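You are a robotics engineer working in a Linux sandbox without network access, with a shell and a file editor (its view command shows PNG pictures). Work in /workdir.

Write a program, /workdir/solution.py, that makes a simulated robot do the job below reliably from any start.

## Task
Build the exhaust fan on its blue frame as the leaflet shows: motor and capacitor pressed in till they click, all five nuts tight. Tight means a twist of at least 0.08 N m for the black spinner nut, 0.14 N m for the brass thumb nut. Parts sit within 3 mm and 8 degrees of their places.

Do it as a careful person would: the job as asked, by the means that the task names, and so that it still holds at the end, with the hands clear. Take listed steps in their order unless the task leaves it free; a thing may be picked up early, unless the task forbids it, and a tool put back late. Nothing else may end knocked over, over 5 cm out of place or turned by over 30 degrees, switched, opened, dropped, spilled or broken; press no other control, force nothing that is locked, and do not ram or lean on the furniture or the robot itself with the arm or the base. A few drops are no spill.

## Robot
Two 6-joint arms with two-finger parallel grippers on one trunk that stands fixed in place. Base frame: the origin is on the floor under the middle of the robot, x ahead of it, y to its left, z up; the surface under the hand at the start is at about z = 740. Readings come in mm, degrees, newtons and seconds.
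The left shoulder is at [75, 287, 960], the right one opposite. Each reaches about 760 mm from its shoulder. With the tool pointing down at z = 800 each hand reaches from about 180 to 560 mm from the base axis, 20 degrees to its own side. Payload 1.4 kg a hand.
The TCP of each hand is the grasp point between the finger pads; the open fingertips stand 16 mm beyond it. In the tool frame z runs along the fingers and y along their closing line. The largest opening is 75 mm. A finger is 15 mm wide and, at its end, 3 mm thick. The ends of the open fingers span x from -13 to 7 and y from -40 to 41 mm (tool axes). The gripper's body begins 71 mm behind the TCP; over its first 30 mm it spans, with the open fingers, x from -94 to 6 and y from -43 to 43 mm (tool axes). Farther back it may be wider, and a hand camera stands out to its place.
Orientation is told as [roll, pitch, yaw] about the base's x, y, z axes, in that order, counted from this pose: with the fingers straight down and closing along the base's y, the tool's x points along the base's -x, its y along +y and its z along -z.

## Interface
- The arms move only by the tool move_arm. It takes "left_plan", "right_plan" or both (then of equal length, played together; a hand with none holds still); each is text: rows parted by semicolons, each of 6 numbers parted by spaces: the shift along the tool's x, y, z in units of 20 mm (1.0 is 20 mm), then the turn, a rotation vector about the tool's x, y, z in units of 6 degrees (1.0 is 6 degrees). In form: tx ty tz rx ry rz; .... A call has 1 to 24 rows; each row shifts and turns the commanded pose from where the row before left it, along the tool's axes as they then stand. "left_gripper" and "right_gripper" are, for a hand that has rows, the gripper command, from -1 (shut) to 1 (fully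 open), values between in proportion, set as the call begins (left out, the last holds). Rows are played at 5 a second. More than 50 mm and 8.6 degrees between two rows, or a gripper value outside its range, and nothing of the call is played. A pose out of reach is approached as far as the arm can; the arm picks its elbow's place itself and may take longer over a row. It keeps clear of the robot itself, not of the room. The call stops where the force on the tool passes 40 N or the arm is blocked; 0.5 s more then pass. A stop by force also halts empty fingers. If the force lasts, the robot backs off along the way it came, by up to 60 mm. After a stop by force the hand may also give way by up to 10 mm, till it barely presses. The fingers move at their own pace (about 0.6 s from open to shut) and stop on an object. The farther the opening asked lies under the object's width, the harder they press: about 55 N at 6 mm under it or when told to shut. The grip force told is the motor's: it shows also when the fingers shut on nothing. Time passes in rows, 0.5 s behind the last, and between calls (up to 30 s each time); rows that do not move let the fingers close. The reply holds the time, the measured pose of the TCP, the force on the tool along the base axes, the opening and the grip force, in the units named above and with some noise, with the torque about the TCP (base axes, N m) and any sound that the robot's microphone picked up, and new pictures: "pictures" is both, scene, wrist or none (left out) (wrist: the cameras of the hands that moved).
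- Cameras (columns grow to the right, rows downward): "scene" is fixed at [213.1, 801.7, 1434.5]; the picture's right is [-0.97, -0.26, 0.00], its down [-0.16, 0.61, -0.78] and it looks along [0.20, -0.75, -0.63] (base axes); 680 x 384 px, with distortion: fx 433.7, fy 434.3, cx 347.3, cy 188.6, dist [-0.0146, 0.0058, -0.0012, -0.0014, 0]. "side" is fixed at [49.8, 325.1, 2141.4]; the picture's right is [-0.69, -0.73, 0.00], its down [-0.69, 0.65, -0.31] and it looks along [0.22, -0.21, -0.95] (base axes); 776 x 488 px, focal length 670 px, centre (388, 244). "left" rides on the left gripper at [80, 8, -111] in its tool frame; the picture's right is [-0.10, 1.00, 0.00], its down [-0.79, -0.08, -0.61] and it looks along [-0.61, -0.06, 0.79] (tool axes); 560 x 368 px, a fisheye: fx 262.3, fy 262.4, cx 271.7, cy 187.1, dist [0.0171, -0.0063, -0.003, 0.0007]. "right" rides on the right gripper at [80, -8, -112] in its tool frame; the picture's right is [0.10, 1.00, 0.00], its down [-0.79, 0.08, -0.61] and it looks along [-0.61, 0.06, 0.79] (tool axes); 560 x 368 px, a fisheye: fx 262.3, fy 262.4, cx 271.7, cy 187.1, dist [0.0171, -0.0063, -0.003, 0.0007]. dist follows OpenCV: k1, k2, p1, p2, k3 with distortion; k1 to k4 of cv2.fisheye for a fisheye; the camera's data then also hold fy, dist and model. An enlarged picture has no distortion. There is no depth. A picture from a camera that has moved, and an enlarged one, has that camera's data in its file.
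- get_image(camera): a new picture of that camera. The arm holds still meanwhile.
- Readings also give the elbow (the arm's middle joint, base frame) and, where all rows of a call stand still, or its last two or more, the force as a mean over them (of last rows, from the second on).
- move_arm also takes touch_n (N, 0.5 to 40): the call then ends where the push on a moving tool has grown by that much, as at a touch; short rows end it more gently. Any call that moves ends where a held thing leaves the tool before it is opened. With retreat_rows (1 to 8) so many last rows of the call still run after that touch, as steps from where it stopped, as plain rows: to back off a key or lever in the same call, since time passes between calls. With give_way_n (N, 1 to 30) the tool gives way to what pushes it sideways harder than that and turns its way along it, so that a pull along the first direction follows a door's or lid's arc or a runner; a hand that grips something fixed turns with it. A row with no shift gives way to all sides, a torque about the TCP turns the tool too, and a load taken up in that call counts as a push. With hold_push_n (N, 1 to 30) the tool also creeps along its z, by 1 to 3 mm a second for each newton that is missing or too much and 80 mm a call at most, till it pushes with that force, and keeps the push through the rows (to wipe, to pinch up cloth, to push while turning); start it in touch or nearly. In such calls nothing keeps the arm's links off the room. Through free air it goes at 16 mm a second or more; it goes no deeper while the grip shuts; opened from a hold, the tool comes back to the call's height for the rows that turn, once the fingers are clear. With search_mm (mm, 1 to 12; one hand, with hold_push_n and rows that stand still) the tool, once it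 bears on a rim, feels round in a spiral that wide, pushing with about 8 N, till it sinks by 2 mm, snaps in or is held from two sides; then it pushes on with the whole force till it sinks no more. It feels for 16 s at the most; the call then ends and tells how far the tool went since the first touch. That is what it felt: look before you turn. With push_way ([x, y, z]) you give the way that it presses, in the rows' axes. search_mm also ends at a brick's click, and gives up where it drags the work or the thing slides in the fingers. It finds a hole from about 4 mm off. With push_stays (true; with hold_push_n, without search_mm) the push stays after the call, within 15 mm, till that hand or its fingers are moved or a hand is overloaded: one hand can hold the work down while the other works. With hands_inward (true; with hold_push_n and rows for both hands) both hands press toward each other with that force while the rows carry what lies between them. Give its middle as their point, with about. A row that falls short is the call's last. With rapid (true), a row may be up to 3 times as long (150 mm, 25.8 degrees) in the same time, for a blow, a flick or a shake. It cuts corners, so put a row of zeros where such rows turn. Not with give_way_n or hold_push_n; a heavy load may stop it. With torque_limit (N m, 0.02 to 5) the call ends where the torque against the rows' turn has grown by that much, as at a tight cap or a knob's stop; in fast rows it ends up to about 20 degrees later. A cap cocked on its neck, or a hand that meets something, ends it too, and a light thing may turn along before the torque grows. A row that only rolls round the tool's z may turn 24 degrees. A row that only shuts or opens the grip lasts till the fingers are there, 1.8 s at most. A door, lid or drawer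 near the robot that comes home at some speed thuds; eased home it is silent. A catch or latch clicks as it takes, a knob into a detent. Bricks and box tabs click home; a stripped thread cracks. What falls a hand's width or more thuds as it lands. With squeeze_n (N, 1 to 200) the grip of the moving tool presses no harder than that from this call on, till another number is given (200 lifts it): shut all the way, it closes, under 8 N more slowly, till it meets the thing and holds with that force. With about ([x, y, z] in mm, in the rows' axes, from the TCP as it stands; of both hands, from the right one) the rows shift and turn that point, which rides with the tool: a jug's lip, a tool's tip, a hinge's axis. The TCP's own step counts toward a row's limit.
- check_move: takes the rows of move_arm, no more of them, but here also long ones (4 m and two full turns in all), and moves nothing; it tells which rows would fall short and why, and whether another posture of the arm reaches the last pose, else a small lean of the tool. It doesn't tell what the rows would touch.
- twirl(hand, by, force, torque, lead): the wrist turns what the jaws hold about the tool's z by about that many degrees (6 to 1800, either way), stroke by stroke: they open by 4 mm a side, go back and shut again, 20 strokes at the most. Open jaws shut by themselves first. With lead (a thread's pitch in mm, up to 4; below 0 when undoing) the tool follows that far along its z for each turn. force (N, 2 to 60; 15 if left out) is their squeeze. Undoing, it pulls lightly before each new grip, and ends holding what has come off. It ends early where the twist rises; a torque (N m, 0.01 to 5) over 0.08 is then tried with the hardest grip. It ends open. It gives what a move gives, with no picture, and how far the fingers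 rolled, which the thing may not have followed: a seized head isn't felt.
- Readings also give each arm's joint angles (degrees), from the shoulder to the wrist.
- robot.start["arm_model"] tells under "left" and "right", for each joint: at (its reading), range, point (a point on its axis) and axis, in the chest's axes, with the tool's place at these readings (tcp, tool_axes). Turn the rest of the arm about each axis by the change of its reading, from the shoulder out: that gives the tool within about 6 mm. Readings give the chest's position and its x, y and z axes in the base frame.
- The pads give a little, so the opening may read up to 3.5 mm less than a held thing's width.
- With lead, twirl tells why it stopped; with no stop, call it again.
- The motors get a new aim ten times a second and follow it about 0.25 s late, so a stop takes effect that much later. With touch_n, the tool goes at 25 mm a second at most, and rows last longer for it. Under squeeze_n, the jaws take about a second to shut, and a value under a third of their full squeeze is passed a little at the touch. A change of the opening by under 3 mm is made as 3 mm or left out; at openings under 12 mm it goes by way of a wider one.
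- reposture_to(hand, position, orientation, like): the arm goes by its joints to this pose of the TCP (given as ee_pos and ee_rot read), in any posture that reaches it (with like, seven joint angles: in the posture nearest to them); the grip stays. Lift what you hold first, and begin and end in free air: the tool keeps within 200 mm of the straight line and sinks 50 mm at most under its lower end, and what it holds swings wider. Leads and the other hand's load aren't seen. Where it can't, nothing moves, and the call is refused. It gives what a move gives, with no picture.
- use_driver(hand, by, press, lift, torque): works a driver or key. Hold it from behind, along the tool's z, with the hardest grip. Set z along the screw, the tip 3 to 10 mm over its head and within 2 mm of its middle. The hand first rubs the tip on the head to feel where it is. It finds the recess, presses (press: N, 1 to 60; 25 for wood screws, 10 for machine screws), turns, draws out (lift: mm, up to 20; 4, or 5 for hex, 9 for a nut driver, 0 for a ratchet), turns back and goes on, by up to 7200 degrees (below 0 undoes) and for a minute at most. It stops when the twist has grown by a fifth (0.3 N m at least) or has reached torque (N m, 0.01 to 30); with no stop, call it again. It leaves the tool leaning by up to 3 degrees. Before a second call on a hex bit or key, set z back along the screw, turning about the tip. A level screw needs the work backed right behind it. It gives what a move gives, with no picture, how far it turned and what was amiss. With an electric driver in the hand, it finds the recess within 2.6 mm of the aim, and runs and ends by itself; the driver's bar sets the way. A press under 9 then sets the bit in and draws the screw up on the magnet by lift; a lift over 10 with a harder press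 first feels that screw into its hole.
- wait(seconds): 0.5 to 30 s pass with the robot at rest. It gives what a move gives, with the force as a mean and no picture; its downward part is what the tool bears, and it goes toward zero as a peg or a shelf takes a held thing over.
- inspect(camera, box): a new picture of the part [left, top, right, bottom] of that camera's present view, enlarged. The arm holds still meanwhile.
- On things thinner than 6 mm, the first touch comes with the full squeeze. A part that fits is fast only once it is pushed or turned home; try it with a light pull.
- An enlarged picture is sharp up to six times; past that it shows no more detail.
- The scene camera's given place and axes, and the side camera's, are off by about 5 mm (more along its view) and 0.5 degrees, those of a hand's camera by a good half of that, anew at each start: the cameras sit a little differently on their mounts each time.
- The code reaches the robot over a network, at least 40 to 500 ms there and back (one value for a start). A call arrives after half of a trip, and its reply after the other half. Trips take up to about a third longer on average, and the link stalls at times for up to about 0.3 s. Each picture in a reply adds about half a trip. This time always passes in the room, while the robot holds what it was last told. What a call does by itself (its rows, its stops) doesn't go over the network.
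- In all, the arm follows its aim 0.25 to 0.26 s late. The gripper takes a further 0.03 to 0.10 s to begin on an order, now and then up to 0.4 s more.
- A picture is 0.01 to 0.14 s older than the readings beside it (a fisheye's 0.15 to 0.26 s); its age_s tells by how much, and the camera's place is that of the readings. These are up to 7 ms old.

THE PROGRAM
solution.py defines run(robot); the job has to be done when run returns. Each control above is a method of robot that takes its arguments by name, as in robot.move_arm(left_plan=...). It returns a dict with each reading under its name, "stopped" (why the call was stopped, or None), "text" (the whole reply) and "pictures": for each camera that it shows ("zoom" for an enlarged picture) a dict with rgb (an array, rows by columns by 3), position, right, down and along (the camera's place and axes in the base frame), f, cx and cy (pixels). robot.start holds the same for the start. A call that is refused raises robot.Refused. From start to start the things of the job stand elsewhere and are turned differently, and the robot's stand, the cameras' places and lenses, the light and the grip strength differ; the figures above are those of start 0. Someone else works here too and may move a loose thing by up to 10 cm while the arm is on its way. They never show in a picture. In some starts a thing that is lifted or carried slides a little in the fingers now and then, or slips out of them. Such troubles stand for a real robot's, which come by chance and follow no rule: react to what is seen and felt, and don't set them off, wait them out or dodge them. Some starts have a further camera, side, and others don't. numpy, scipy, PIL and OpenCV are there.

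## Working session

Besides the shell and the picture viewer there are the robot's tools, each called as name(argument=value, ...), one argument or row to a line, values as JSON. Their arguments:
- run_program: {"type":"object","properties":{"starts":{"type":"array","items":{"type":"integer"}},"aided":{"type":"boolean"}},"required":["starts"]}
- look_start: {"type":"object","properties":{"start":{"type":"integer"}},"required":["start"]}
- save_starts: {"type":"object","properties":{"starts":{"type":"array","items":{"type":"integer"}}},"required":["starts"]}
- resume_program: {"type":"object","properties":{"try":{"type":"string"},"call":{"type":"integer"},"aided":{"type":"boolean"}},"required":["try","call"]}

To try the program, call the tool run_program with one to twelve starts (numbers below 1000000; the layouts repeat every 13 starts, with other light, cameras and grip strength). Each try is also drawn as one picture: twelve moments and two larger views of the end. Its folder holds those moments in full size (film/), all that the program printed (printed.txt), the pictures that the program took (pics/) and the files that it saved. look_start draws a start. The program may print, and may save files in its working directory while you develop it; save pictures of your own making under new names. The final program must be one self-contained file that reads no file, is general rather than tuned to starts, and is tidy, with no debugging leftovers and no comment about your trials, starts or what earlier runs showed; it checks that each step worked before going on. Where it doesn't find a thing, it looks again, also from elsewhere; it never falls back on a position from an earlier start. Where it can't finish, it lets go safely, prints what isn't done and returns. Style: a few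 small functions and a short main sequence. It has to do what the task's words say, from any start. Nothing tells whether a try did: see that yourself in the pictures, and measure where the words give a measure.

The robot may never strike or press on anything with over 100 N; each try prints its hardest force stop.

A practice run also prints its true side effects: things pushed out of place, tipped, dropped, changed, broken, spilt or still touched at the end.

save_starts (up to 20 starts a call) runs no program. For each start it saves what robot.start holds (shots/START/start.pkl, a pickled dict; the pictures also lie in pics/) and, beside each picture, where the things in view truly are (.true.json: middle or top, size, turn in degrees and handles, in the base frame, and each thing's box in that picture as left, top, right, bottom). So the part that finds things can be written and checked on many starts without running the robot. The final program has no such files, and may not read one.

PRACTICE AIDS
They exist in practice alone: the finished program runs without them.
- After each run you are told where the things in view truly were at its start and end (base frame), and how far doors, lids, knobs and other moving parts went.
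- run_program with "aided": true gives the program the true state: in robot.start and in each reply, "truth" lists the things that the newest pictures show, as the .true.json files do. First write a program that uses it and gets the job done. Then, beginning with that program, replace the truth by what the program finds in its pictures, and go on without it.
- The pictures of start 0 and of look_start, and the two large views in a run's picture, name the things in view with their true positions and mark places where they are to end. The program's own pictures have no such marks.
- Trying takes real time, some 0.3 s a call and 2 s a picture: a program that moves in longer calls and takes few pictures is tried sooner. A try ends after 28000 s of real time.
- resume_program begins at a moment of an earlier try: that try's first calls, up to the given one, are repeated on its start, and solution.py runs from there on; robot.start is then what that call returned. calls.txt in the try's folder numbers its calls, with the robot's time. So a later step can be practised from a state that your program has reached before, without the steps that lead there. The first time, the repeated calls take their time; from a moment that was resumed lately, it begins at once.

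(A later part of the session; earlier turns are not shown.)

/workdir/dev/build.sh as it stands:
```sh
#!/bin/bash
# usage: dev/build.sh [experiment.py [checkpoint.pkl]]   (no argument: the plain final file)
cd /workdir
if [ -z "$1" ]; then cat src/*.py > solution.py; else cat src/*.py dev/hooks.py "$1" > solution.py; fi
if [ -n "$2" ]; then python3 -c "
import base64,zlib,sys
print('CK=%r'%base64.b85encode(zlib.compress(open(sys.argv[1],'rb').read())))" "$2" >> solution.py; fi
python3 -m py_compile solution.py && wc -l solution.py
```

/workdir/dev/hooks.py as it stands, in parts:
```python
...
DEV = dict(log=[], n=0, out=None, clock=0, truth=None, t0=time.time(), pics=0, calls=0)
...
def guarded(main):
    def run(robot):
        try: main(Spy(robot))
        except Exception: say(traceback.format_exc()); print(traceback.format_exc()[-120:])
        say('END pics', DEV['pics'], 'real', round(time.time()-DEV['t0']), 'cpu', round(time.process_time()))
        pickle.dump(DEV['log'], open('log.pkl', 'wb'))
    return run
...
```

```bash
cd /workdir && cat src/40_vision.py src/45_recognise.py src/80_survey.py
```

```text
# ---------------------------------------------------------------- fitting shapes to pictures

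LIGHT_AND_HUES = np.array([[0.3, 0.55, 0.15], [1.2, -1.2, 0], [0.6, 0.6, -1.2]], np.float32)


def camera_pose(picture):
    u, _, v = np.linalg.svd(np.array([picture["right"], picture["down"], picture["along"]]).T)
    return pose(picture["position"], u @ v)


def sample(image, pixels):
    pixels = np.asarray(pixels, np.float32)
    grid = pixels.reshape(len(pixels), -1, 2)
    values = cv2.remap(image, grid[..., 0], grid[..., 1], cv2.INTER_LINEAR, borderMode=cv2.BORDER_REPLICATE)
    return values.reshape(pixels.shape[:-1] + image.shape[2:])


class View:
    """A picture, the pose of its camera and the (shape, pose) pairs that block the sight."""

    def __init__(self, picture, camera, blockers=()):
        self.rgb, self.camera, self.blockers = picture["rgb"], camera, list(blockers)
        self.focal = np.array([picture["f"], picture.get("fy", picture["f"])])
        self.centre = np.array([picture["cx"], picture["cy"]])
        self.fisheye = picture["dist"] if picture.get("model") == "fisheye" else None
        self.size = np.array(self.rgb.shape[1::-1])
        self.tones = cv2.GaussianBlur(self.rgb.astype(np.float32) @ LIGHT_AND_HUES.T, (0, 0), 1.0)

    @cached_property
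    def colours(self):
        return colour_masks(self.rgb)

    @property
    def eye(self):
        return self.camera[:3, 3]

    def bent(self, angle):
        return angle * (1 + sum(k * angle ** (2 * i + 2) for i, k in enumerate(self.fisheye)))

    def pixels(self, points):
        p = carry(inverse(self.camera), np.atleast_2d(points))
        if self.fisheye is None:
            return self.centre + self.focal * p[:, :2] / np.maximum(p[:, 2:], 1)
        radius = np.hypot(p[:, :1], p[:, 1:2]) + 1e-9
        return self.centre + self.focal * p[:, :2] / radius * self.bent(np.arctan2(radius, p[:, 2:]))

    def shows(self, points, border=4):
        pixels = self.pixels(points)
        return ((pixels > border) & (pixels < self.size - 1 - border)).all(1)

    def scale(self, point):
        """Pixels to the mm at a point."""
        return self.focal[0] / norm(point - self.eye)

    def blocked(self, points, margin=0.8):
        hidden = np.zeros(len(points), bool)
        for shape, place in self.blockers:
            back = inverse(place)
            hidden |= shape.hides(carry(back, points), carry(back, self.eye), margin)
        return hidden

    def edges_of(self, shape, place):
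        """The shape's edge samples that are in sight, in its own axes."""
        eye = carry(inverse(place), self.eye)
        edges = shape.edges(eye)
        edges = edges[self.shows(carry(place, edges[:, :3]))]
        edges = edges[~shape.hides(edges[:, :3], eye, -0.08)]
        return edges[~self.blocked(carry(place, edges[:, :3]))]

    def across(self, edges):
        """Where edge samples fall in the picture, and the directions across them."""
        pixels = self.pixels(edges[:, :3])
        along = self.pixels(edges[:, :3] + 0.1 * edges[:, 3:]) - pixels
        return pixels, along[:, ::-1] * [1, -1] / (norm(along, 1)[:, None] + 1e-9)

    def nearest_steps(self, pixels, normals, spread):
        """For each pixel: how far along its normal the likeliest step in tone lies, and how clear it is."""
        steps = np.arange(-int(2 * spread) - 3, int(2 * spread) + 4)
        tones = np.mean([sample(self.tones, (pixels + side * normals[:, ::-1] * [1, -1])[:, None]
                                + steps[:, None] * normals[:, None]) for side in (-1.5, 0, 1.5)], 0)
        slope = norm(tones[:, 2:] - tones[:, :-2], 2)
        before, here, after = slope[:, :-2], slope[:, 1:-1], slope[:, 2:]
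        contrast = here / (tones[:, 2:-2, 0] + 25) * (here >= before) * (here > after)
        best = (np.minimum(contrast, 0.25) * np.exp(-0.5 * (steps[2:-2] / spread) ** 2)).argmax(1)
        at = np.arange(len(best)), best
        fraction = 0.5 * (before[at] - after[at]) / (before[at] - 2 * here[at] + after[at] - 1e-6)
        return steps[2:-2][best] + np.clip(fraction, -0.5, 0.5), np.clip((contrast[at] - 0.03) / 0.1, 0, 1)


def edge_errors(view, edges, place, spread):
    """Misses in pixels, their weights, and how they change with the pose."""
    edges = carry_edges(place, edges)
    pixels, normals = view.across(edges)
    misses, weights = view.nearest_steps(pixels, normals, spread)
    slopes = np.array([((view.pixels(edges[:, :3] + 0.05 * axis) - pixels) * normals).sum(1) / 0.05
                       for axis in np.eye(3)]).T
    return misses, weights, np.c_[slopes, np.radians(np.cross(edges[:, :3] - place[:3, 3], slopes))]


def fit(shape, guess, views, doubt, spread=8.0, start=None, axes=np.eye(3)):
    """Draws the shape's edges onto those in the views. doubt: how far the guess may be off along and about the axes.
    Gives the pose and the share of the edges in sight that were met."""
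    place = guess if start is None else start
    ways = np.kron(np.eye(2), axes) / doubt
    stiffness = ways @ ways.T
    schedule = [max(2.0, spread * 0.7 ** k) for k in range(int(np.log(spread / 2) / 0.36) + 4)]
    for step, width in enumerate(schedule):
        if step % 3 == 0:
            seen = [(view, view.edges_of(shape, place)) for view in views]
            seen = [(view, edges) for view, edges in seen if len(edges) > 8]
            if not seen:
                return guess, 0.0
        misses, clear, slopes = map(np.concatenate, zip(*(edge_errors(*pair, place, width) for pair in seen)))
        change, back = np.zeros(6), change_to(guess, place)
        for soft in width / np.array([1, 2, 3, 3]):
            weights = clear / (1 + ((misses - slopes @ change) / soft) ** 2) ** 2 * 16 / len(misses) / soft ** 2
            change = np.linalg.solve(slopes.T @ (slopes * weights[:, None]) + stiffness,
                                     slopes.T @ (weights * misses) + stiffness @ back)
        place = moved(place, change)
    return place, float(np.mean(clear * (abs(misses - slopes @ change) < 1.2)))


def fit_well(shape, guess, view, doubt, spread, axes=np.eye(3)):
    """Like fit, but tries again from nearer, farther and beside, in case edges were taken for their neighbours."""
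    best = fit(shape, guess, [view], doubt, spread, axes=axes)
    ray = carry(best[0], shape.middle) - view.eye
    for change in [-0.035 * ray, 0.035 * ray, *(1.2 * view.camera[:3, :2].T), *(-1.2 * view.camera[:3, :2].T)]:
        if 0.15 < best[1] < 0.75:
            other = fit(shape, guess, [view], doubt, 7, moved(best[0], np.r_[change, 0, 0, 0]), axes)
            best = max(best, other, key=lambda result: result[1])
    return best


def slide(shape, guesses, view, reach, colour="thing", paint=None, ways=np.eye(3)[:2]):
    """Slides each guess along the two ways, by up to reach mm, to where it meets the most edges and its paint (or all
    its points) the most of the colour; best first."""
    scale = view.scale(carry(guesses[0], shape.middle))
    step = max(2.0, reach * scale / 14)
    tones = cv2.GaussianBlur(view.tones, (0, 0), step * 0.6)
    slopes = [cv2.Sobel(tones, -1, *order) * step / 8 / (tones[..., :1] + 25) for order in ((1, 0), (0, 1))]
    covered = cv2.GaussianBlur(np.float32(view.colours[colour]), (0, 0), step * 0.6)
    ticks = np.arange(-int(reach * scale / step), int(reach * scale / step) + 1) * step
    shifts = np.array([s for s in itertools.product(ticks, ticks) if np.hypot(*s) <= reach * scale])
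    results = []
    for guess in guesses:
        edges = view.edges_of(shape, guess)
        if len(edges) < 12:
            continue
        pixels, normals = view.across(carry_edges(guess, edges[::1 + len(edges) // 160]))
        dx, dy = (sample(slope, pixels + shifts[:, None]) for slope in slopes)
        across = norm(dx * normals[:, :1] + dy * normals[:, 1:], 2)
        along = norm(dx * normals[:, 1:] - dy * normals[:, :1], 2)
        scores = np.minimum(np.maximum(across - 1.5 * along, 0), 0.12).mean(1)
        body, weight = (shape.points[::1 + len(shape.points) // 120], 0.08) if paint is None else (paint, 0.2)
        scores += weight * sample(covered, view.pixels(carry(guess, body)) + shifts[:, None]).mean(1)
        middle = carry(guess, shape.middle)
        per_mm = (view.pixels(middle + ways) - view.pixels(middle)).T
        results.append((scores.max(), moved(guess, np.linalg.solve(per_mm, shifts[scores.argmax()]) @ ways)))
    return [place for _, place in sorted(results, key=lambda result: -result[0])]


def ground_points(view, pixels, height):
    """Where the rays through the pixels meet a level plane."""
    flat = (np.atleast_2d(pixels) - view.centre) / view.focal
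    if view.fisheye is None:
        rays = np.c_[flat, np.ones(len(flat))]
    else:
        radius = norm(flat, 1)[:, None] + 1e-9
        angles = np.linspace(0, 1.5, 200)
        angle = np.interp(radius, view.bent(angles), angles)
        rays = np.c_[flat / radius * np.sin(angle), np.cos(angle)]
    rays = rays @ view.camera[:3, :3].T
    return view.eye + rays * ((height - view.eye[2]) / np.minimum(rays[:, 2], -1e-3))[:, None]


def colour_masks(rgb):
    """Which pixels have each of the parts' colours."""
    rgb = cv2.GaussianBlur(rgb.astype(np.float32), (0, 0), 0.7) + 4
    red, blue = np.log(rgb[..., 0] / rgb[..., 1]), np.log(rgb[..., 2] / rgb[..., 1])
    light = rgb.mean(2)
    hue, depth = np.degrees(np.arctan2(-blue, red)), np.hypot(red, blue)
    wood = (hue > 32) & (hue < 72) & (depth > 0.25) & (depth < 0.68)
    light = light / (np.median(light[wood]) if wood.mean() > 0.05 else 95)
    plain = (red - blue < 0.3) & (abs(red) < 0.18) & (abs(blue) < 0.2)
    glint = (depth > 0.25) & (hue > 76) & (hue < 110) & (light > 1.3)  # of brass
    return {"blue": (blue > 0.17) & (red < -0.15), "red": (depth > 0.55) & (abs(hue) < 28),
            "orange": (depth > 0.65) & (hue > 32) & (hue < 58),
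            "yellow": (depth > 0.7) & (hue > 62) & (hue < 105) | glint,
            "white": plain & (light > 1.2), "grey": plain & (light > 0.45), "black": (red - blue < 0.4) & (light < 0.8),
            "wood": wood, "thing": ~wood, "dark": light < 0.45, "any": light > 0}


def white_balance(rgb):
    """The gains that give the table in a picture its usual colour."""
    wood = np.median(rgb[colour_masks(rgb)["wood"]] + 4.0, 0)
    return np.clip(np.nan_to_num(np.exp([0.25, 0, -0.3]) * wood[1] / wood, nan=1), 0.9, 1.1)


def blobs(mask):
    """The pixels of each patch, the largest first."""
    _, labels, stats, _ = cv2.connectedComponentsWithStats(mask.astype(np.uint8))
    order = [k for k in 1 + np.argsort(-stats[1:, cv2.CC_STAT_AREA]) if stats[k, cv2.CC_STAT_AREA] >= 6]
    return [np.argwhere(labels == k)[:, ::-1].astype(float) for k in order[:60]]


# ---------------------------------------------------------------- recognising parts

KEY_POINTS = np.array(list(itertools.product((-5.9, -3, 3, 5.9), (-27, -32, -34.9), (5, 12, 19, 22.1))))


def in_sight(view, shape, place, points):
    """Which of a shape's own points the view shows."""
    outer = carry(place, points)
    return ~shape.hides(points, carry(inverse(place), view.eye), -0.08) & view.shows(outer) & ~view.blocked(outer)


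def has_colour(view, colour, points):
    columns, rows = view.pixels(points).round().astype(int).T
    return view.colours[colour][rows, columns] if len(points) else np.zeros(0, bool)


def colour_share(view, kind, place):
    points = carry(place, kind.paint[in_sight(view, kind.shape, place, kind.paint)])
    return np.mean(np.r_[has_colour(view, kind.colour, points), 0.7])


def key_turned_right(view, place):
    """The motor spun about its shaft so that its key, screws and label lie on those in the view."""
    marks, blur = np.vstack(MOTOR.shape.marks), max(2, 0.6 * view.scale(place[:3, 3]))

    def score(guess):
        edges = carry_edges(guess, marks[in_sight(view, MOTOR.shape, guess, marks[:, :3])])
        misses, clear = view.nearest_steps(*view.across(edges), blur) if len(edges) else (0, 0)
        orange = has_colour(view, "orange", carry(guess, KEY_POINTS[in_sight(view, MOTOR.shape, guess, KEY_POINTS)]))
        sunk = max(0, place[2, 3] - 27 - carry(guess, KEY_POINTS)[:, 2].min())
        return np.sum(clear * np.exp(-0.5 * (misses / blur) ** 2) - 0.35) + 2 * np.sum(orange - 0.5) - 3 * sunk
    return max((place @ spun(spin) for spin in range(0, 360, 3)), key=score)


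def label_evidence(view, place):
    """Above zero if the capacitor's label is at the end where the pose has it; its print says more than its rims."""
    heights, eye = np.arange(3, 37.01, 0.25), carry(inverse(place), view.eye)
    angles = np.radians(bearing(eye) + np.arange(-64, 65, 4))
    points = carry(place, [(10.1 * np.cos(a), 10.1 * np.sin(a), z) for z in heights for a in angles])
    light = sample(view.tones, view.pixels(points).reshape(len(heights), -1, 2))[..., 0]
    light = np.ma.masked_array(light, view.blocked(points, 1.5) | ~view.shows(points))
    if abs(unit(eye - 20 * UP)[2]) > 0.9 or light.count() < light.size / 2:
        return 0
    light /= np.ma.median(light, 0)
    printed = (light < 0.6).filled(False).sum(1) * (abs(abs(heights - 20) - 6) < 5.5)
    if printed.sum() >= 20:
        return 8 * printed @ np.sign(heights - 20) / (printed.sum() + 40)
    bend = abs(np.ma.median(2 * light[3:-3] - light[:-6] - light[6:], 1)).filled(0)
    here, there = (sum(bend[abs(z[3:-3] - rim) < 0.8].max() for rim in (17.85, 33.85)) for z in (heights, 40 - heights))
    return 2 * (here - there) / (here + there + 0.01)


def read_label(part, view):
    """Turns a capacitor's pose over if all that has been seen of its label speaks for the other end."""
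    if part.kind is CAPACITOR:
        part.label += label_evidence(view, part.place)
        if part.label < 0:
            part.label, part.place = -part.label, part.place @ pose(40 * UP, turn(x=180))
    return part


def resting_poses(kind, view, pixel, floor):
    """The ways in which a part could rest on a floor so that its colour shows at the pixel."""
    for tilt in kind.tilts:
        level = tilt in (0, 180)
        step = 12 if kind.shape.reach < 30 else 6
        for yaw in range(0, 360, step) if not level else range(0, 90, step) if kind.symmetry == 90 else [0]:
            place = pose(rotation=turn(z=yaw) @ turn(y=tilt))
            heights = carry(place, kind.shape.points)[:, 2]
            anchor = carry(place, 76 * UP if kind is SPACER and level else kind.paint.mean(0))
            place[:3, 3] = ground_points(view, pixel, floor + anchor[2] - heights.min())[0] - anchor
            yield place


def fit_resting(shape, guess, view, spread, thorough=False):
    tilt = angle_between(guess[:3, 2], UP)
    rolling, tipping = (0.7, 0.7) if tilt < 3 or tilt > 177 else (8, 1.5) if abs(tilt - 90) < 5 else (8, 8)
    doubt, axes = [10, 10, 2.5, rolling, tipping, 8], turn(z=bearing(guess[:3, 2]))
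    if thorough:
        return fit_well(shape, guess, view, doubt, spread, axes)
    return fit(shape, guess, [view], doubt, spread, axes=axes)


def examine(kind, view, guesses, reach):
    """The pose near one of the guesses that fits the view best, and a mark from 0 to 1."""
    shape, best = MOTOR_BODY if kind is MOTOR else kind.shape, (None, 0.0)
    for tilt in {round(angle_between(guess[:3, 2], UP)) for guess in guesses}:
        alike = [guess for guess in guesses if round(angle_between(guess[:3, 2], UP)) == tilt]
        starts = slide(shape, alike, view, reach)[:4] + alike * (len(alike) == 1)
        rough = [fit_resting(shape, start, view, max(12, 3 * view.scale(start[:3, 3]))) for start in starts]
        for place, _ in sorted(rough, key=lambda result: -result[1])[:2]:
            place, share = fit_resting(shape, place, view, 5, True)
            if kind is MOTOR:
                place, share = fit_resting(kind.shape, key_turned_right(view, place), view, 6, True)
                share *= 1 if view.shows(carry(place, [90 * UP]))[0] else 0.7
            mark = share * min(1, 0.6 + colour_share(view, kind, place) * 0.8) * (0.9 if tilt > 170 else 1)
            if mark > best[1]:
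                best = place, mark
    return best


# ---------------------------------------------------------------- finding the parts

SURVEY_SPOTS = [(320, 280), (570, 250), (540, 30), (310, 30), (330, -130), (290, -310),
                (470, -300), (650, -290), (570, -120)]
SURVEY_LOOKS = [(330, 0, 0), (290, 50, 15), (400, -50, 0)]
LIKELY, SURE = 0.42, 0.62
SEED_COLOURS = [("white",), ("blue",), ("red",), ("grey", "black"), ("yellow",)]


@dataclass
class Find:
    part: Part
    mark: float
    eye: np.ndarray


def around(points, reach):
    return np.vstack([points + reach * way for way in np.r_[np.eye(3), -np.eye(3)]])


def table_pixels(view):
    """The pixels that show the table's top or things that lie on it."""
    wood = view.colours["wood"] & ~view.colours["dark"]
    _, labels, stats, _ = cv2.connectedComponentsWithStats(wood.astype(np.uint8), connectivity=4)
    wood &= stats[labels, cv2.CC_STAT_AREA] > 1500
    return depth_in(depth_in(~np.pad(wood, 80)) < 70)[80:-80, 80:-80] > 72


def note_bare(bench, view, table):
    rays = GROUND - view.eye
    near = (norm(rays, 2) < 520) & (rays @ view.camera[:3, 2] > 0.5 * norm(rays, 2))
    points = GROUND[near & (ROBOT_HEIGHTS == TABLE)]
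    points = points[view.shows(points)]
    points = points[~view.blocked(points, 3)]
    columns, rows = view.pixels(points).round().astype(int).T
    bench.votes[cells_of(points)] += np.where(table[rows, columns], 1, -1)


def patches(view, mask):
    """The near patches of a mask that no known thing accounts for: for each a point behind it, and its size."""
    mask = np.zeros(mask.shape, np.uint8)
    mask[rows, columns] = ~view.blocked(ground_points(view, np.c_[columns, rows], TABLE), 3)
    for pixels in blobs(cv2.morphologyEx(mask, cv2.MORPH_OPEN, disc(2))):
        centre, radius = cv2.minEnclosingCircle(pixels.astype(np.float32))
        point = ground_points(view, (pixels.mean(0) + centre) / 2, TABLE)[0]
        near = norm(point - view.eye) < 470 and point[0] > 180 and abs(point[1]) < 520
        if near and view.shows(point[None], min(radius, 25))[0]:
            yield point, (2 * radius + 1) / view.scale(point)


def clash(a, b):
    return norm(a.middle - b.middle) < 19 or min(a.distance(b.middle), b.distance(a.middle)) < 2


def best_of(bench, finds, least):
    """The best marked finds that don't overlap, and no more of a kind than there are."""
    chosen = []
    for find in sorted(finds, key=lambda find: -find.mark):
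        parts = bench.built + [other.part for other in chosen]
        if (find.mark > least and sum(part.kind is find.part.kind for part in parts) < find.part.kind.count
                and not any(clash(part, find.part) for part in parts)):
            chosen.append(find)
    return chosen


def lacking(bench):
    return [kind for kind in LOOSE_KINDS if sum(part.kind is kind for part in bench.parts) < kind.count]


def wood_around(view, part):
    """How much of the ground in sight right round a part is wood."""
    outline = cv2.convexHull(view.pixels(part.points).astype(np.int32))
    away = depth_in(cv2.fillConvexPoly(np.ones(view.size[::-1], np.uint8), outline, 0)) / view.scale(part.middle)
    pixels = np.argwhere((away > 3) & (away < 7))[::9, ::-1]
    pixels = pixels[~view.blocked(ground_points(view, pixels, TABLE), 2)] if len(pixels) else pixels
    return np.mean(np.r_[view.colours["wood"][pixels[:, 1], pixels[:, 0]], 1])


def credence(view, part):
    """How much a good fit says: any straight edge looks a little like a lying part, most of all like a spacer."""
    upright, lying = (1.15, 0.6) if part.kind is SPACER else (1, 1)
    return upright if part.tilt < 20 else lying * np.clip(2 * wood_around(view, part) - 0.5, 0.4, 1)


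def identify(bench, hand, kinds, point):
    """Tries each of the kinds on what lies before a point of the table."""
    reach = max(kind.shape.reach for kind in kinds)
    view = hand.zoom(around(point[None], 1.25 * reach + 30))
    view.blockers += bench.blockers()
    for kind in kinds:
        floor = bench.floor(point) if bench.board or kind is not SPACER else TABLE + 8
        guesses = list(resting_poses(kind, view, view.pixels(point)[0], floor))
        place, mark = examine(kind, view, guesses, 9 + kind.shape.reach / 2.5)
        if mark > LIKELY:
            part = read_label(Part(kind, place), view)
            yield Find(part, mark * credence(view, part), view.eye)


def scan(bench, hand, finds):
    """Examines the coloured patches in view that may be parts not yet surely found."""
    view = hand.wide_view()
    table = table_pixels(view)
    note_bare(bench, view, table)
    for colours in SEED_COLOURS:
        view.blockers = hand.view_blockers() + bench.blockers()
        for point, size in patches(view, table & np.any([view.colours[colour] for colour in colours], 0)):
            view.blockers = bench.blockers()
            kinds = [kind for kind in lacking(bench) if kind.colour in colours and kind.patch[0] < size < kind.patch[1]]
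            if kinds and not view.blocked(point[None], 1)[0]:
                finds += identify(bench, hand, kinds, point)
                bench.parts = bench.built + [find.part for find in best_of(bench, finds, SURE)]


def make_way(bench, hand):
    for other in bench.hands:
        if other is not hand:
            park(other)


def look_with_nearer_hand(bench, point, *how):
    hand = bench.hands[0 if point[1] > 0 else 1]
    make_way(bench, hand)
    look(hand, (*point[:2], TABLE), *how)
    return hand


def find_board(bench):
    """Fits the board on whose pegs the spacers come."""
    feet = np.array([part.place[:3, 3] for part in bench.loose(SPACER)]).reshape(-1, 3)
    if not bench.board and not len(feet):
        return
    guess = bench.board.place if bench.board else pose(np.r_[np.median(feet, 0)[:2] - (45, 0), TABLE])
    hand = look_with_nearer_hand(bench, guess[:3, 3], 330)
    view = hand.zoom(around(carry(guess, BOARD.shape.points[::7]), 30))
    view.blockers += bench.blockers()
    bench.board = Part(BOARD, on_table(refit(BOARD, guess, [view], 45, 21, [10, 10, 1, 0.3, 0.3, 6])[0]))


def survey(bench):
    """Finds all loose parts anew; what is missing or doubtful after one round is sought from other sides."""
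    finds = []
    for how, least in zip(SURVEY_LOOKS, (SURE, (SURE + LIKELY) / 2, LIKELY)):
        bench.parts = bench.built + [find.part for find in best_of(bench, finds, SURE)]
        for spot in SURVEY_SPOTS:
            if lacking(bench) or not bench.board:
                scan(bench, look_with_nearer_hand(bench, spot, *how), finds)
        bench.parts = bench.built + [find.part for find in best_of(bench, finds, least)]
        if not lacking(bench):
            break
    find_board(bench)
    for find in best_of(bench, finds, least):
        part, ray = find.part, find.eye - find.part.middle
        part.place = moved(part.place, ray / ray[2] * (bench.floor(part.middle) - part.points[:, 2].min()))
        if part.middle[0] > 500:  # the leaflet is not where a part lies
            bench.votes[norm(GROUND[..., :2] - part.middle[:2], 2) < min(part.shape.reach, 50) + 15] = 9
```

```bash
cd /workdir && ls runs/050_start633387/pics | head -80; ls runs/050_start633387/pics | wc -l; cat runs/050_start633387/calls.txt | sed -n '1,400p' | awk '{printf "%s; ", $0} END {print ""}' | cut -c1-6000
```

```text
000_left.json
000_left.png
000_right.json
000_right.png
000_scene.json
000_scene.png
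000_side.json
000_side.png
005_zoom.json
005_zoom.png
006_left.json
006_left.png
007_zoom.json
007_zoom.png
011_zoom.json
011_zoom.png
015_zoom.json
015_zoom.png
018_zoom.json
018_zoom.png
022_zoom.json
022_zoom.png
026_zoom.json
026_zoom.png
031_zoom.json
031_zoom.png
032_right.json
032_right.png
033_zoom.json
033_zoom.png
037_zoom.json
037_zoom.png
041_zoom.json
041_zoom.png
044_zoom.json
044_zoom.png
048_zoom.json
048_zoom.png
052_zoom.json
052_zoom.png
057_left.json
057_left.png
058_zoom.json
058_zoom.png
059_zoom.json
059_zoom.png
061_zoom.json
061_zoom.png
062_zoom.json
062_zoom.png
064_zoom.json
064_zoom.png
065_zoom.json
065_zoom.png
069_left.json
069_left.png
070_zoom.json
070_zoom.png
071_zoom.json
071_zoom.png
072_zoom.json
072_zoom.png
074_zoom.json
074_zoom.png
078_left.json
078_left.png
079_zoom.json
079_zoom.png
080_zoom.json
080_zoom.png
081_zoom.json
081_zoom.png
082_zoom.json
082_zoom.png
084_zoom.json
084_zoom.png
085_zoom.json
085_zoom.png
086_zoom.json
086_zoom.png
806
1 3.7 s move_arm; 2 5.7 s move_arm; 3 6.9 s wait; 4 7.1 s inspect; 5 7.6 s get_image; 6 8.1 s inspect; 7 11.8 s move_arm; 8 13.1 s wait; 9 13.3 s inspect; 10 16.7 s move_arm; 11 17.9 s wait; 12 18.1 s inspect; 13 21.4 s move_arm; 14 22.6 s wait; 15 22.8 s inspect; 16 26.1 s move_arm; 17 27.3 s wait; 18 27.7 s inspect; 19 30.7 s move_arm; 20 31.9 s wait; 21 32.1 s inspect; 22 36.6 s move_arm; 23 42.0 s move_arm; 24 43.2 s wait; 25 43.5 s inspect; 26 43.9 s get_image; 27 44.3 s inspect; 28 48.3 s move_arm; 29 49.5 s wait; 30 49.8 s inspect; 31 53.0 s move_arm; 32 54.3 s wait; 33 54.5 s inspect; 34 57.7 s move_arm; 35 58.9 s wait; 36 59.1 s inspect; 37 62.5 s move_arm; 38 63.8 s wait; 39 64.0 s inspect; 40 66.6 s move_arm; 41 67.8 s wait; 42 68.0 s inspect; 43 73.8 s move_arm; 44 76.2 s move_arm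; 45 77.5 s wait; 46 77.7 s get_image; 47 78.2 s inspect; 48 79.2 s inspect; 49 79.9 s inspect; 50 88.1 s inspect; 51 91.7 s inspect; 52 93.1 s inspect; 53 97.8 s move_arm; 54 99.0 s wait; 55 99.2 s get_image; 56 99.8 s inspect; 57 102.6 s inspect; 58 106.0 s inspect; 59 108.3 s inspect; 60 112.1 s move_arm; 61 113.4 s wait; 62 113.6 s get_image; 63 114.1 s inspect; 64 115.4 s inspect; 65 117.0 s inspect; 66 120.9 s inspect; 67 124.2 s inspect; 68 126.1 s inspect; 69 128.7 s inspect; 70 131.6 s inspect; 71 133.6 s inspect; 72 137.6 s move_arm; 73 138.8 s wait; 74 139.1 s get_image; 75 139.8 s inspect; 76 142.0 s inspect; 77 148.7 s move_arm; 78 152.2 s move_arm; 79 153.5 s wait; 80 153.7 s get_image; 81 154.3 s inspect; 82 156.6 s inspect; 83 158.1 s inspect; 84 161.9 s move_arm; 85 163.1 s wait; 86 163.3 s get_image; 87 165.7 s move_arm; 88 166.9 s wait; 89 167.1 s get_image; 90 169.6 s move_arm; 91 170.8 s wait; 92 171.1 s get_image; 93 173.7 s move_arm; 94 174.9 s wait; 95 175.2 s get_image; 96 179.7 s move_arm; 97 183.2 s move_arm; 98 184.5 s wait; 99 184.7 s get_image; 100 185.2 s inspect; 101 189.2 s move_arm; 102 190.4 s wait; 103 190.7 s get_image; 104 193.5 s move_arm; 105 194.7 s wait; 106 194.9 s get_image; 107 197.6 s move_arm; 108 198.8 s wait; 109 199.0 s get_image; 110 203.9 s move_arm; 111 207.2 s move_arm; 112 208.6 s wait; 113 208.8 s get_image; 114 211.8 s move_arm; 115 213.0 s wait; 116 213.3 s get_image; 117 216.2 s move_arm; 118 217.4 s wait; 119 217.7 s get_image; 120 219.9 s move_arm; 121 221.1 s wait; 122 221.3 s get_image; 123 223.7 s move_arm; 124 225.0 s wait; 125 225.2 s get_image; 126 228.5 s move_arm; 127 229.7 s wait; 128 229.9 s inspect; 129 237.0 s move_arm; 130 242.6 s move_arm; 131 243.8 s wait; 132 244.0 s inspect; 133 245.4 s move_arm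; 134 246.3 s move_arm; 135 247.6 s wait; 136 247.8 s inspect; 137 249.0 s move_arm; 138 249.9 s move_arm; 139 250.9 s move_arm; 140 251.8 s move_arm; 141 252.9 s move_arm; 142 253.9 s move_arm; 143 255.8 s move_arm; 144 261.4 s move_arm; 145 262.6 s wait; 146 262.9 s inspect; 147 264.2 s move_arm; 148 265.1 s move_arm; 149 266.1 s move_arm; 150 267.0 s move_arm; 151 267.9 s move_arm; 152 269.5 s move_arm; 153 270.4 s move_arm; 154 272.1 s move_arm; 155 273.9 s move_arm; 156 275.1 s wait; 157 275.3 s inspect; 158 282.9 s move_arm; 159 284.9 s move_arm; 160 285.8 s move_arm; 161 287.0 s wait; 162 287.2 s inspect; 163 288.8 s move_arm; 164 289.8 s move_arm; 165 290.7 s move_arm; 166 291.7 s move_arm; 167 292.9 s wait; 168 293.1 s inspect; 169 294.3 s move_arm; 170 295.2 s move_arm; 171 296.1 s move_arm; 172 297.3 s move_arm; 173 298.2 s move_arm; 174 300.1 s move_arm; 175 304.4 s move_arm; 176 305.7 s wait; 177 305.9 s inspect; 178 307.3 s move_arm; 179 308.2 s move_arm; 180 309.1 s move_arm; 181 310.1 s move_arm; 182 311.9 s move_arm; 183 312.8 s move_arm; 184 315.2 s move_arm; 185 316.9 s move_arm; 186 318.1 s wait; 187 318.4 s inspect; 188 324.9 s move_arm; 189 325.9 s move_arm; 190 327.1 s wait; 191 327.3 s inspect; 192 328.9 s move_arm; 193 329.8 s move_arm; 194 331.0 s wait; 195 331.2 s inspect; 196 332.6 s move_arm; 197 333.6 s move_arm; 198 334.5 s move_arm; 199 335.4 s move_arm; 200 337.0 s move_arm; 201 338.0 s move_arm; 202 339.9 s move_arm; 203 345.5 s move_arm; 204 346.4 s move_arm; 205 347.6 s wait; 206 347.9 s inspect; 207 349.2 s move_arm; 208 350.1 s move_arm; 209 351.1 s move_arm; 210 352.0 s move_arm; 211 353.7 s move_arm; 212 354.7 s move_arm; 213 356.7 s move_arm; 214 358.5 s move_arm; 215 359.7 s wait; 216 359.9 s inspect; 217 363.2 s move_arm; 218 364.4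 s wait; 219 364.6 s inspect; 220 365.1 s get_image; 221 365.4 s inspect; 222 369.5 s move_arm; 223 370.7 s wait; 224 371.0 s inspect; 225 374.5 s move_arm; 226 375.7 s wait; 227 376.0 s inspect; 228 379.6 s move_arm; 229 380.8 s wait; 230 381.1 s inspect; 231 384.8 s move_arm; 232 386.0 s wait; 233 386.2 s inspect; 234 389.6 s move_arm; 235 390.8 s wait; 236 391.0 s inspect; 237 395.6 s move_arm; 238 400.5 s move_arm; 239 401.7 s wait; 240 402.0 s inspect; 241 402.4 s get_image; 242 402.7 s inspect; 243 407.0 s move_arm; 244 408.2 s wait; 245 408.4 s inspect; 246 412.0 s move_arm; 247 413.3 s wait; 248 413.5 s inspect; 249 417.3 s move_arm; 250 418.5 s wait; 251 418.7 s inspect; 252 422.8 s move_arm; 253 424.0 s wait; 254 424.2 s inspect; 255 427.5 s move_arm; 256 428.7 s wait; 257 428.9 s inspect; 258 434.6 s move_arm; 259 436.9 s move_arm; 260 438.2 s wait; 261 438.4 s get_image; 262 438.9 s inspect; 263 439.8 s inspect; 264 440.4 s inspect; 265 448.7 s inspect; 266 452.3 s inspect; 267 453.7 s inspect; 268 455.4 s inspect; 269 460.7 s move_arm; 270 461.9 s wait; 271 462.2 s get_image; 272 462.7 s inspect; 273 465.4 s inspect; 274 468.5 s inspect; 275 470.2 s inspect; 276 472.0 s inspect; 277 476.1 s move_arm; 278 477.3 s wait; 279 477.5 s get_image; 280 478.0 s inspect; 281 479.6 s inspect; 282 481.2 s inspect; 283 485.2 s inspect; 284 488.7 s inspect; 285 490.8 s inspect; 286 493.1 s inspect; 287 496.3 s inspect; 288 499.0 s inspect; 289 500.9 s inspect; 290 505.1 s move_arm; 291 506.3 s wait; 292 506.5 s get_image; 293 507.1 s inspect; 294 508.5 s inspect; 29
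```

View /workdir/runs/050_start158245/film/08_1061s.png

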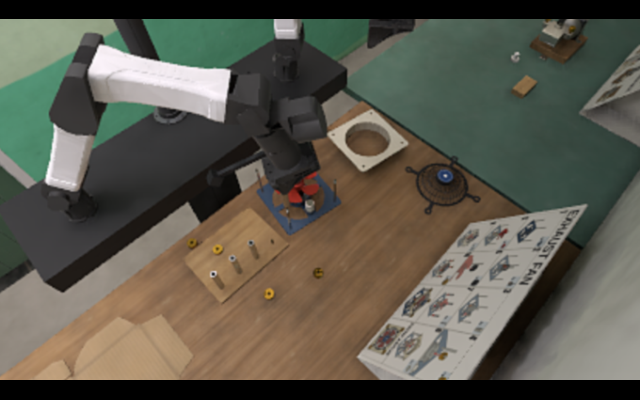

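```bash
cd /workdir && cat dev/mont.py; ls runs/050_start158245/pics/*.png | sed 's/.*\///' | tr '\n' ' ' | cut -c1200-4000; python3 -c "
import json;print(json.load(open('runs/050_start158245/pics/005_zoom.json')))"; grep -n "" runs/050_start158245/calls.txt | awk '$2>1200 && $2<1420' | grep -c inspect
```

```text
import sys, cv2, numpy as np
out=sys.argv[1]; cols=int(sys.argv[2]); sc=float(sys.argv[3]); fs=sys.argv[4:]
ims=[]
for f in fs:
    im=cv2.imread(f)
    if sc!=1: im=cv2.resize(im,None,fx=sc,fy=sc,interpolation=cv2.INTER_CUBIC if sc>1 else cv2.INTER_AREA)
    cv2.putText(im,f.split('/')[-1][:-4],(3,14),0,0.45,(0,255,255),1); ims.append(im)
h=max(i.shape[0] for i in ims); w=max(i.shape[1] for i in ims)
rows=(len(ims)+cols-1)//cols
M=np.zeros((rows*h,cols*w,3),np.uint8)
for k,i in enumerate(ims): M[k//cols*h:k//cols*h+i.shape[0],k%cols*w:k%cols*w+i.shape[1]]=i
cv2.imwrite(out,M)
25_zoom.png 228_zoom.png 233_left.png 234_zoom.png 235_zoom.png 236_zoom.png 237_zoom.png 241_left.png 242_zoom.png 243_zoom.png 244_zoom.png 245_zoom.png 248_left.png 249_zoom.png 250_zoom.png 252_zoom.png 253_zoom.png 254_zoom.png 255_zoom.png 256_zoom.png 257_zoom.png 260_left.png 265_right.png 266_zoom.png 267_zoom.png 270_right.png 271_zoom.png 274_right.png 278_right.png 281_right.png 285_left.png 288_left.png 292_left.png 295_left.png 299_right.png 300_zoom.png 303_zoom.png 311_zoom.png 315_zoom.png 329_zoom.png 340_zoom.png 344_zoom.png 348_zoom.png 359_zoom.png 360_zoom.png 364_zoom.png 365_zoom.png 377_zoom.png 383_zoom.png 390_zoom.png 401_zoom.png 411_zoom.png 419_zoom.png 423_zoom.png 436_zoom.png 447_zoom.png 451_zoom.png 456_zoom.png 467_zoom.png 468_zoom.png 472_zoom.png 473_zoom.png 483_zoom.png 489_zoom.png 496_zoom.png 507_zoom.png 508_zoom.png 512_zoom.png 513_zoom.png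 521_zoom.png 526_zoom.png 530_zoom.png 540_zoom.png 541_zoom.png 545_zoom.png 546_zoom.png 552_zoom.png 553_zoom.png 560_zoom.png 565_zoom.png 570_zoom.png 579_zoom.png 590_zoom.png 597_zoom.png 603_zoom.png 613_zoom.png 614_zoom.png 619_zoom.png 620_zoom.png 655_zoom.png 660_zoom.png 664_zoom.png 675_zoom.png 676_zoom.png 681_zoom.png 682_zoom.png 689_zoom.png 695_zoom.png 699_zoom.png 709_zoom.png 710_zoom.png 714_zoom.png 715_zoom.png 723_zoom.png 728_zoom.png 734_zoom.png 745_zoom.png 746_zoom.png 750_zoom.png 751_zoom.png 759_zoom.png 763_zoom.png 767_zoom.png 779_zoom.png 780_zoom.png 784_zoom.png 785_zoom.png 791_zoom.png 797_zoom.png 802_zoom.png 811_zoom.png 814_zoom.png 815_zoom.png 819_zoom.png 820_zoom.png 827_zoom.png 832_zoom.png 837_zoom.png 846_zoom.png 847_zoom.png 851_zoom.png 852_zoom.png 860_zoom.png 863_zoom.png 869_zoom.png 873_zoom.png 883_zoom.png 884_zoom.png 888_zoom.png 889_zoom.png 926_zoom.png 934_zoom.png 938_zoom.png 949_zoom.png 950_zoom.png 954_zoom.png 955_zoom.png 992_zoom.png 998_zoom.png 
{'position': [332.2, 164.7, 1070.7], 'right': [0.5395, 0.8418, 0.0168], 'down': [0.5608, -0.3742, 0.7385], 'along': [0.6279, -0.3891, -0.674], 'f': 585.7, 'cx': 273.2, 'cy': 324.5, 'age_s': 0.182}
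27
```

```bash
cd /workdir && P=runs/050_start158245/pics; python3 dev/mont.py v/m.png 4 0.42 $P/{590,603,613,620,655,660,784,819}_zoom.png
```

```text
(no output)
```

View /workdir/v/m.png

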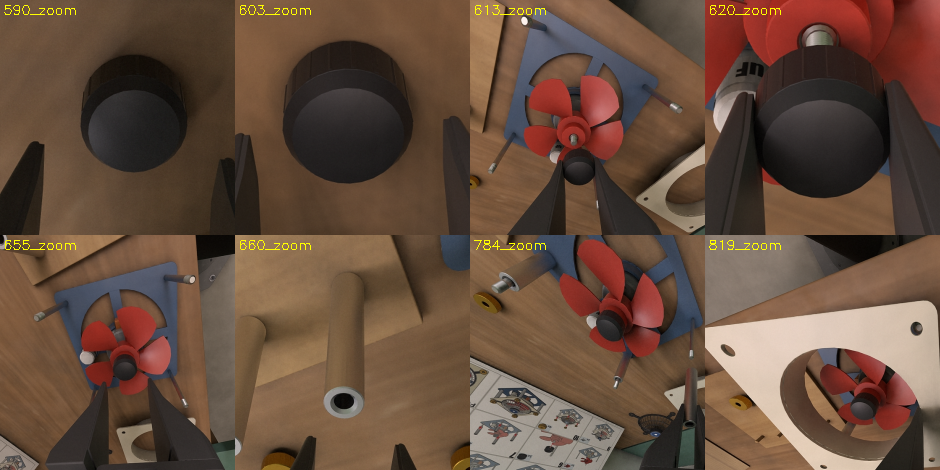

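```bash
cd /workdir && ls runs/050_start633387/pics/*.png | sed 's/.*\///;s/.png//;s/_zoom//' | tr '\n' ' ' | cut -c500-2600; echo; awk '{printf "%s:%s ", $1, substr($4,1,1)} END {print ""}' runs/050_start633387/calls.txt | cut -c1700-3600
```

```text
54 255_left 256 260 263 266 269 273 277 278_right 279 282 286 289 292 295 300_left 301 302 303 304 305 306 307 311_left 312 313 314 315 316 319_left 320 321 322 323 325 326 327 328 329 330 333_left 334 335 340_right 341 342 343 346_right 349_right 352_right 355_right 360_left 361 365 371 374 378 383 386 392 396 403 408 412 417 418 421_left 422 423 424 425 426 428 429 432_left 433 434 435 436 439_left 440 441 442 443 444 445 446 447 449 452_left 453 457_right 458 459 460 463_right 466_right 469_right 472_right 477_left 478 482 486 492 499 502 508 523 524 527_left 528 529 530 531 532 533 536_left 537 538 539 540 543_left 544 545 546 548 549 550 551 552 553 556_left 557 561_right 562 563 564 567_right 570_right 573_right 576_right 581_left 582 586 594 600 616 617 620_left 621 622 623 624 625 626 627 628 631_left 632 633 634 635 638_left 639 640 641 643 644 645 646 647 648 649 652_left 653 657_right 658 659 660 663_right 666_right 669_right 672_right 677_left 678 682 687 692 704 705 709_left 710 711 712 713 714 715 716 719_left 720 721 722 723 726_left 727 728 729 730 731 732 733 734 735 736 739_left 740 745_right 746 747 748 751_right 754_right 757_right 760_right 764_left 765 769 777 780 787 790 795 801 817 818 822_left 823 824 825 826 827 828 831_left 832 833 834 835 836 839_left 840 841 842 843 844 845 846 847 848 849 852_left 853 857_right 858 859 860 864_right 867_right 870_right 873_right 877_left 878 882 887 891 897 901 906 912 919 924 929 946 947 950_left 951 952 953 954 955 956 957 960_left 961 962 963 964 967_left 968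 969 970 971 972 973 974 975 976 977 980_left 981 985_right 986 987 988 991_right 995_right 998_right 

02:m 303:w 304:g 305:m 306:w 307:g 308:m 309:w 310:g 311:m 312:w 313:g 314:m 315:m 316:w 317:g 318:i 319:m 320:m 321:w 322:i 323:m 324:m 325:m 326:w 327:i 328:m 329:w 330:i 331:m 332:m 333:w 334:i 335:m 336:m 337:w 338:i 339:m 340:w 341:i 342:m 343:m 344:m 345:m 346:w 347:i 348:m 349:w 350:i 351:m 352:m 353:m 354:m 355:m 356:w 357:i 358:m 359:m 360:m 361:w 362:i 363:m 364:w 365:i 366:m 367:w 368:m 369:w 370:i 371:i 372:m 373:w 374:g 375:i 376:i 377:i 378:i 379:i 380:i 381:i 382:m 383:w 384:g 385:i 386:i 387:i 388:i 389:m 390:w 391:g 392:i 393:i 394:i 395:i 396:i 397:i 398:i 399:i 400:i 401:m 402:w 403:g 404:i 405:m 406:m 407:w 408:g 409:i 410:i 411:i 412:m 413:w 414:g 415:m 416:w 417:g 418:m 419:w 420:g 421:m 422:w 423:g 424:m 425:m 426:w 427:g 428:i 429:m 430:m 431:w 432:i 433:m 434:m 435:w 436:i 437:m 438:m 439:m 440:m 441:w 442:i 443:m 444:m 445:m 446:m 447:w 448:i 449:m 450:w 451:i 452:m 453:m 454:m 455:m 456:w 457:i 458:m 459:m 460:m 461:m 462:m 463:m 464:w 465:m 466:m 467:m 468:w 469:m 470:w 471:i 472:i 473:m 474:w 475:g 476:i 477:i 478:i 479:i 480:i 481:i 482:m 483:w 484:g 485:i 486:i 487:i 488:i 489:m 490:w 491:g 492:i 493:i 494:i 495:i 496:i 497:i 498:i 499:i 500:i 501:m 502:w 503:g 504:i 505:m 506:m 507:w 508:g 509:i 510:i 511:i 512:m 513:w 514:g 515:m 516:w 517:g 518:m 519:w 520:g 521:m 522:w 523:g 524:m 525:m 526:w 527:g 528:i 529:m 530:m 531:w 532:i 533:m 534:m 535:m 536:m 537:m 538:m 539:w 540:i 541:m 542:m 543:m 544:m 545:w 546:i 547:m 548:m 549:m 550:m 551:m 552:m 553:m 554:m 555:w 556:m 557:m 558:w 559:m 560:w 561:i 562:i 563:m 564:w 565:g 566:i 567:i 568:i 569:i 570:i 571:i 572:i 573:i 574:m 575:w 576:g 577:i 578:i 579:i 580:i 581:m 582:w 583:g 584:i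 585:i 586:i 587:i 588:i 589:i 590:i 591:i 592:i 593:i 594:m 595:w 596:g 597:i 598:m 599:m 600:w 601:g 602:i 603:i 604:i 605:m 606:w 607:g 608:m 609:w 610:g 611:m 612:w 613:g 614:m 615:w 616:g 617:m 618:m 
```

View /workdir/runs/050_start633387/film.png

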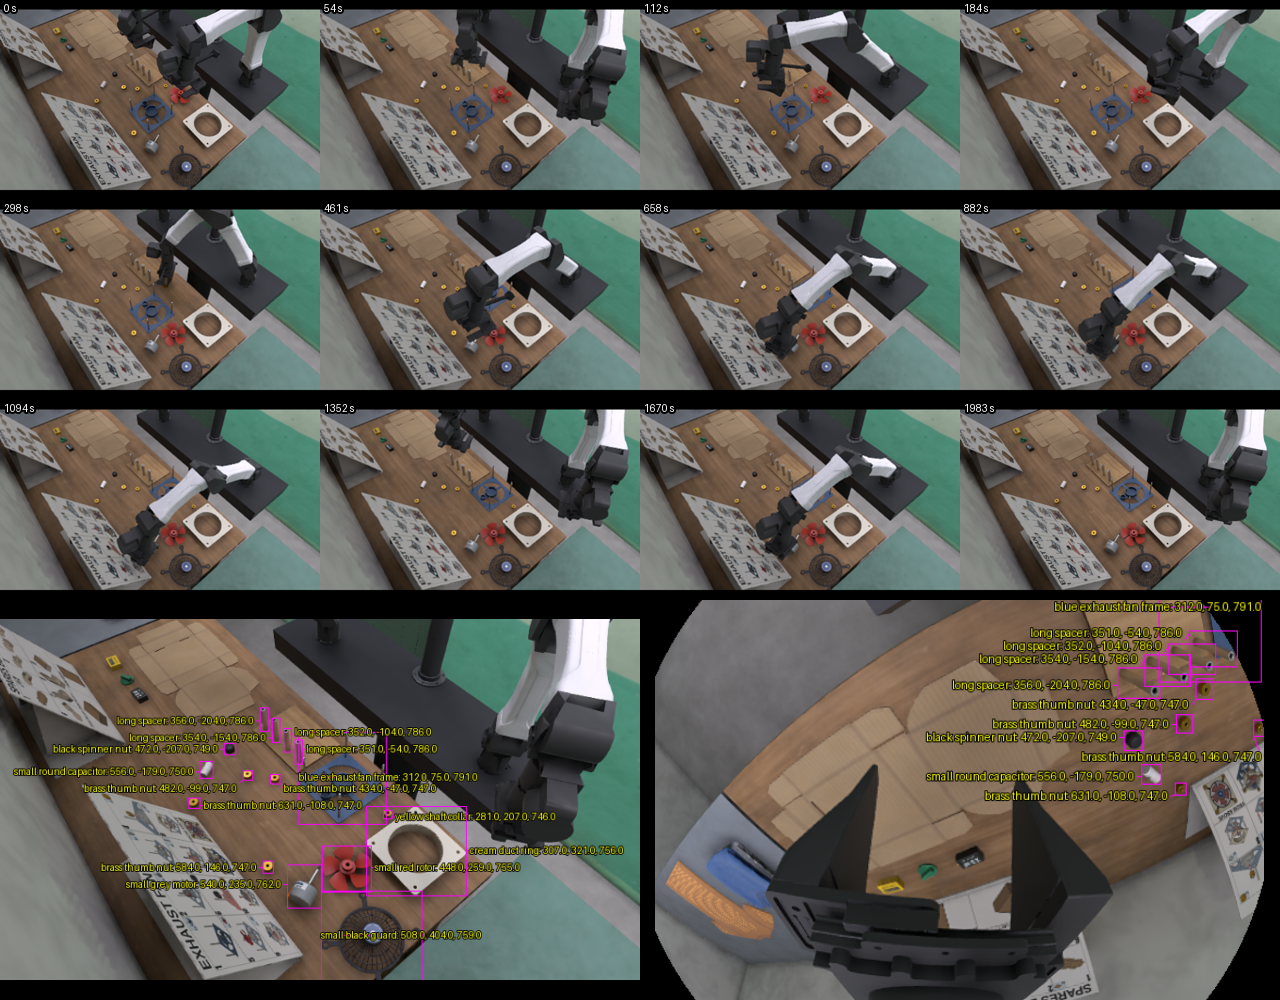

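```bash
cd /workdir && P=runs/050_start633387/pics; python3 dev/mont.py v/m.png 5 0.45 $P/{365,371,374,378,383,386,392,396,403,408,482,486,492,499,502,508,586,594,600,682}_zoom.png
```

```text
(no output)
```

View /workdir/v/m.png

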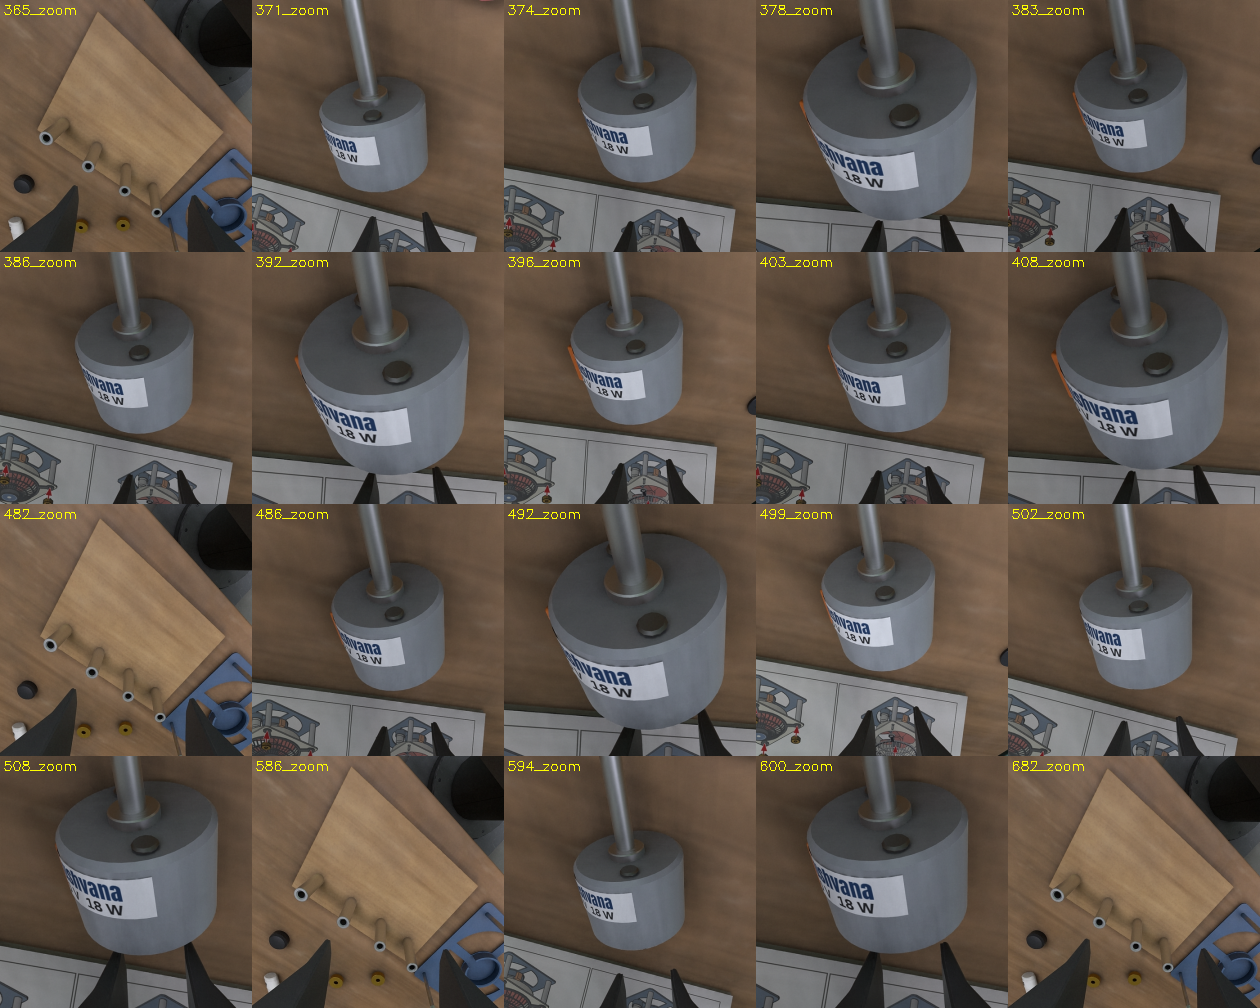

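```bash
cd /workdir && cat > exp/e12.py <<'E'
DEV['patience']=3
run=guarded(whole)
E
dev/build.sh exp/e12.py
```

```text
2403 solution.py
```

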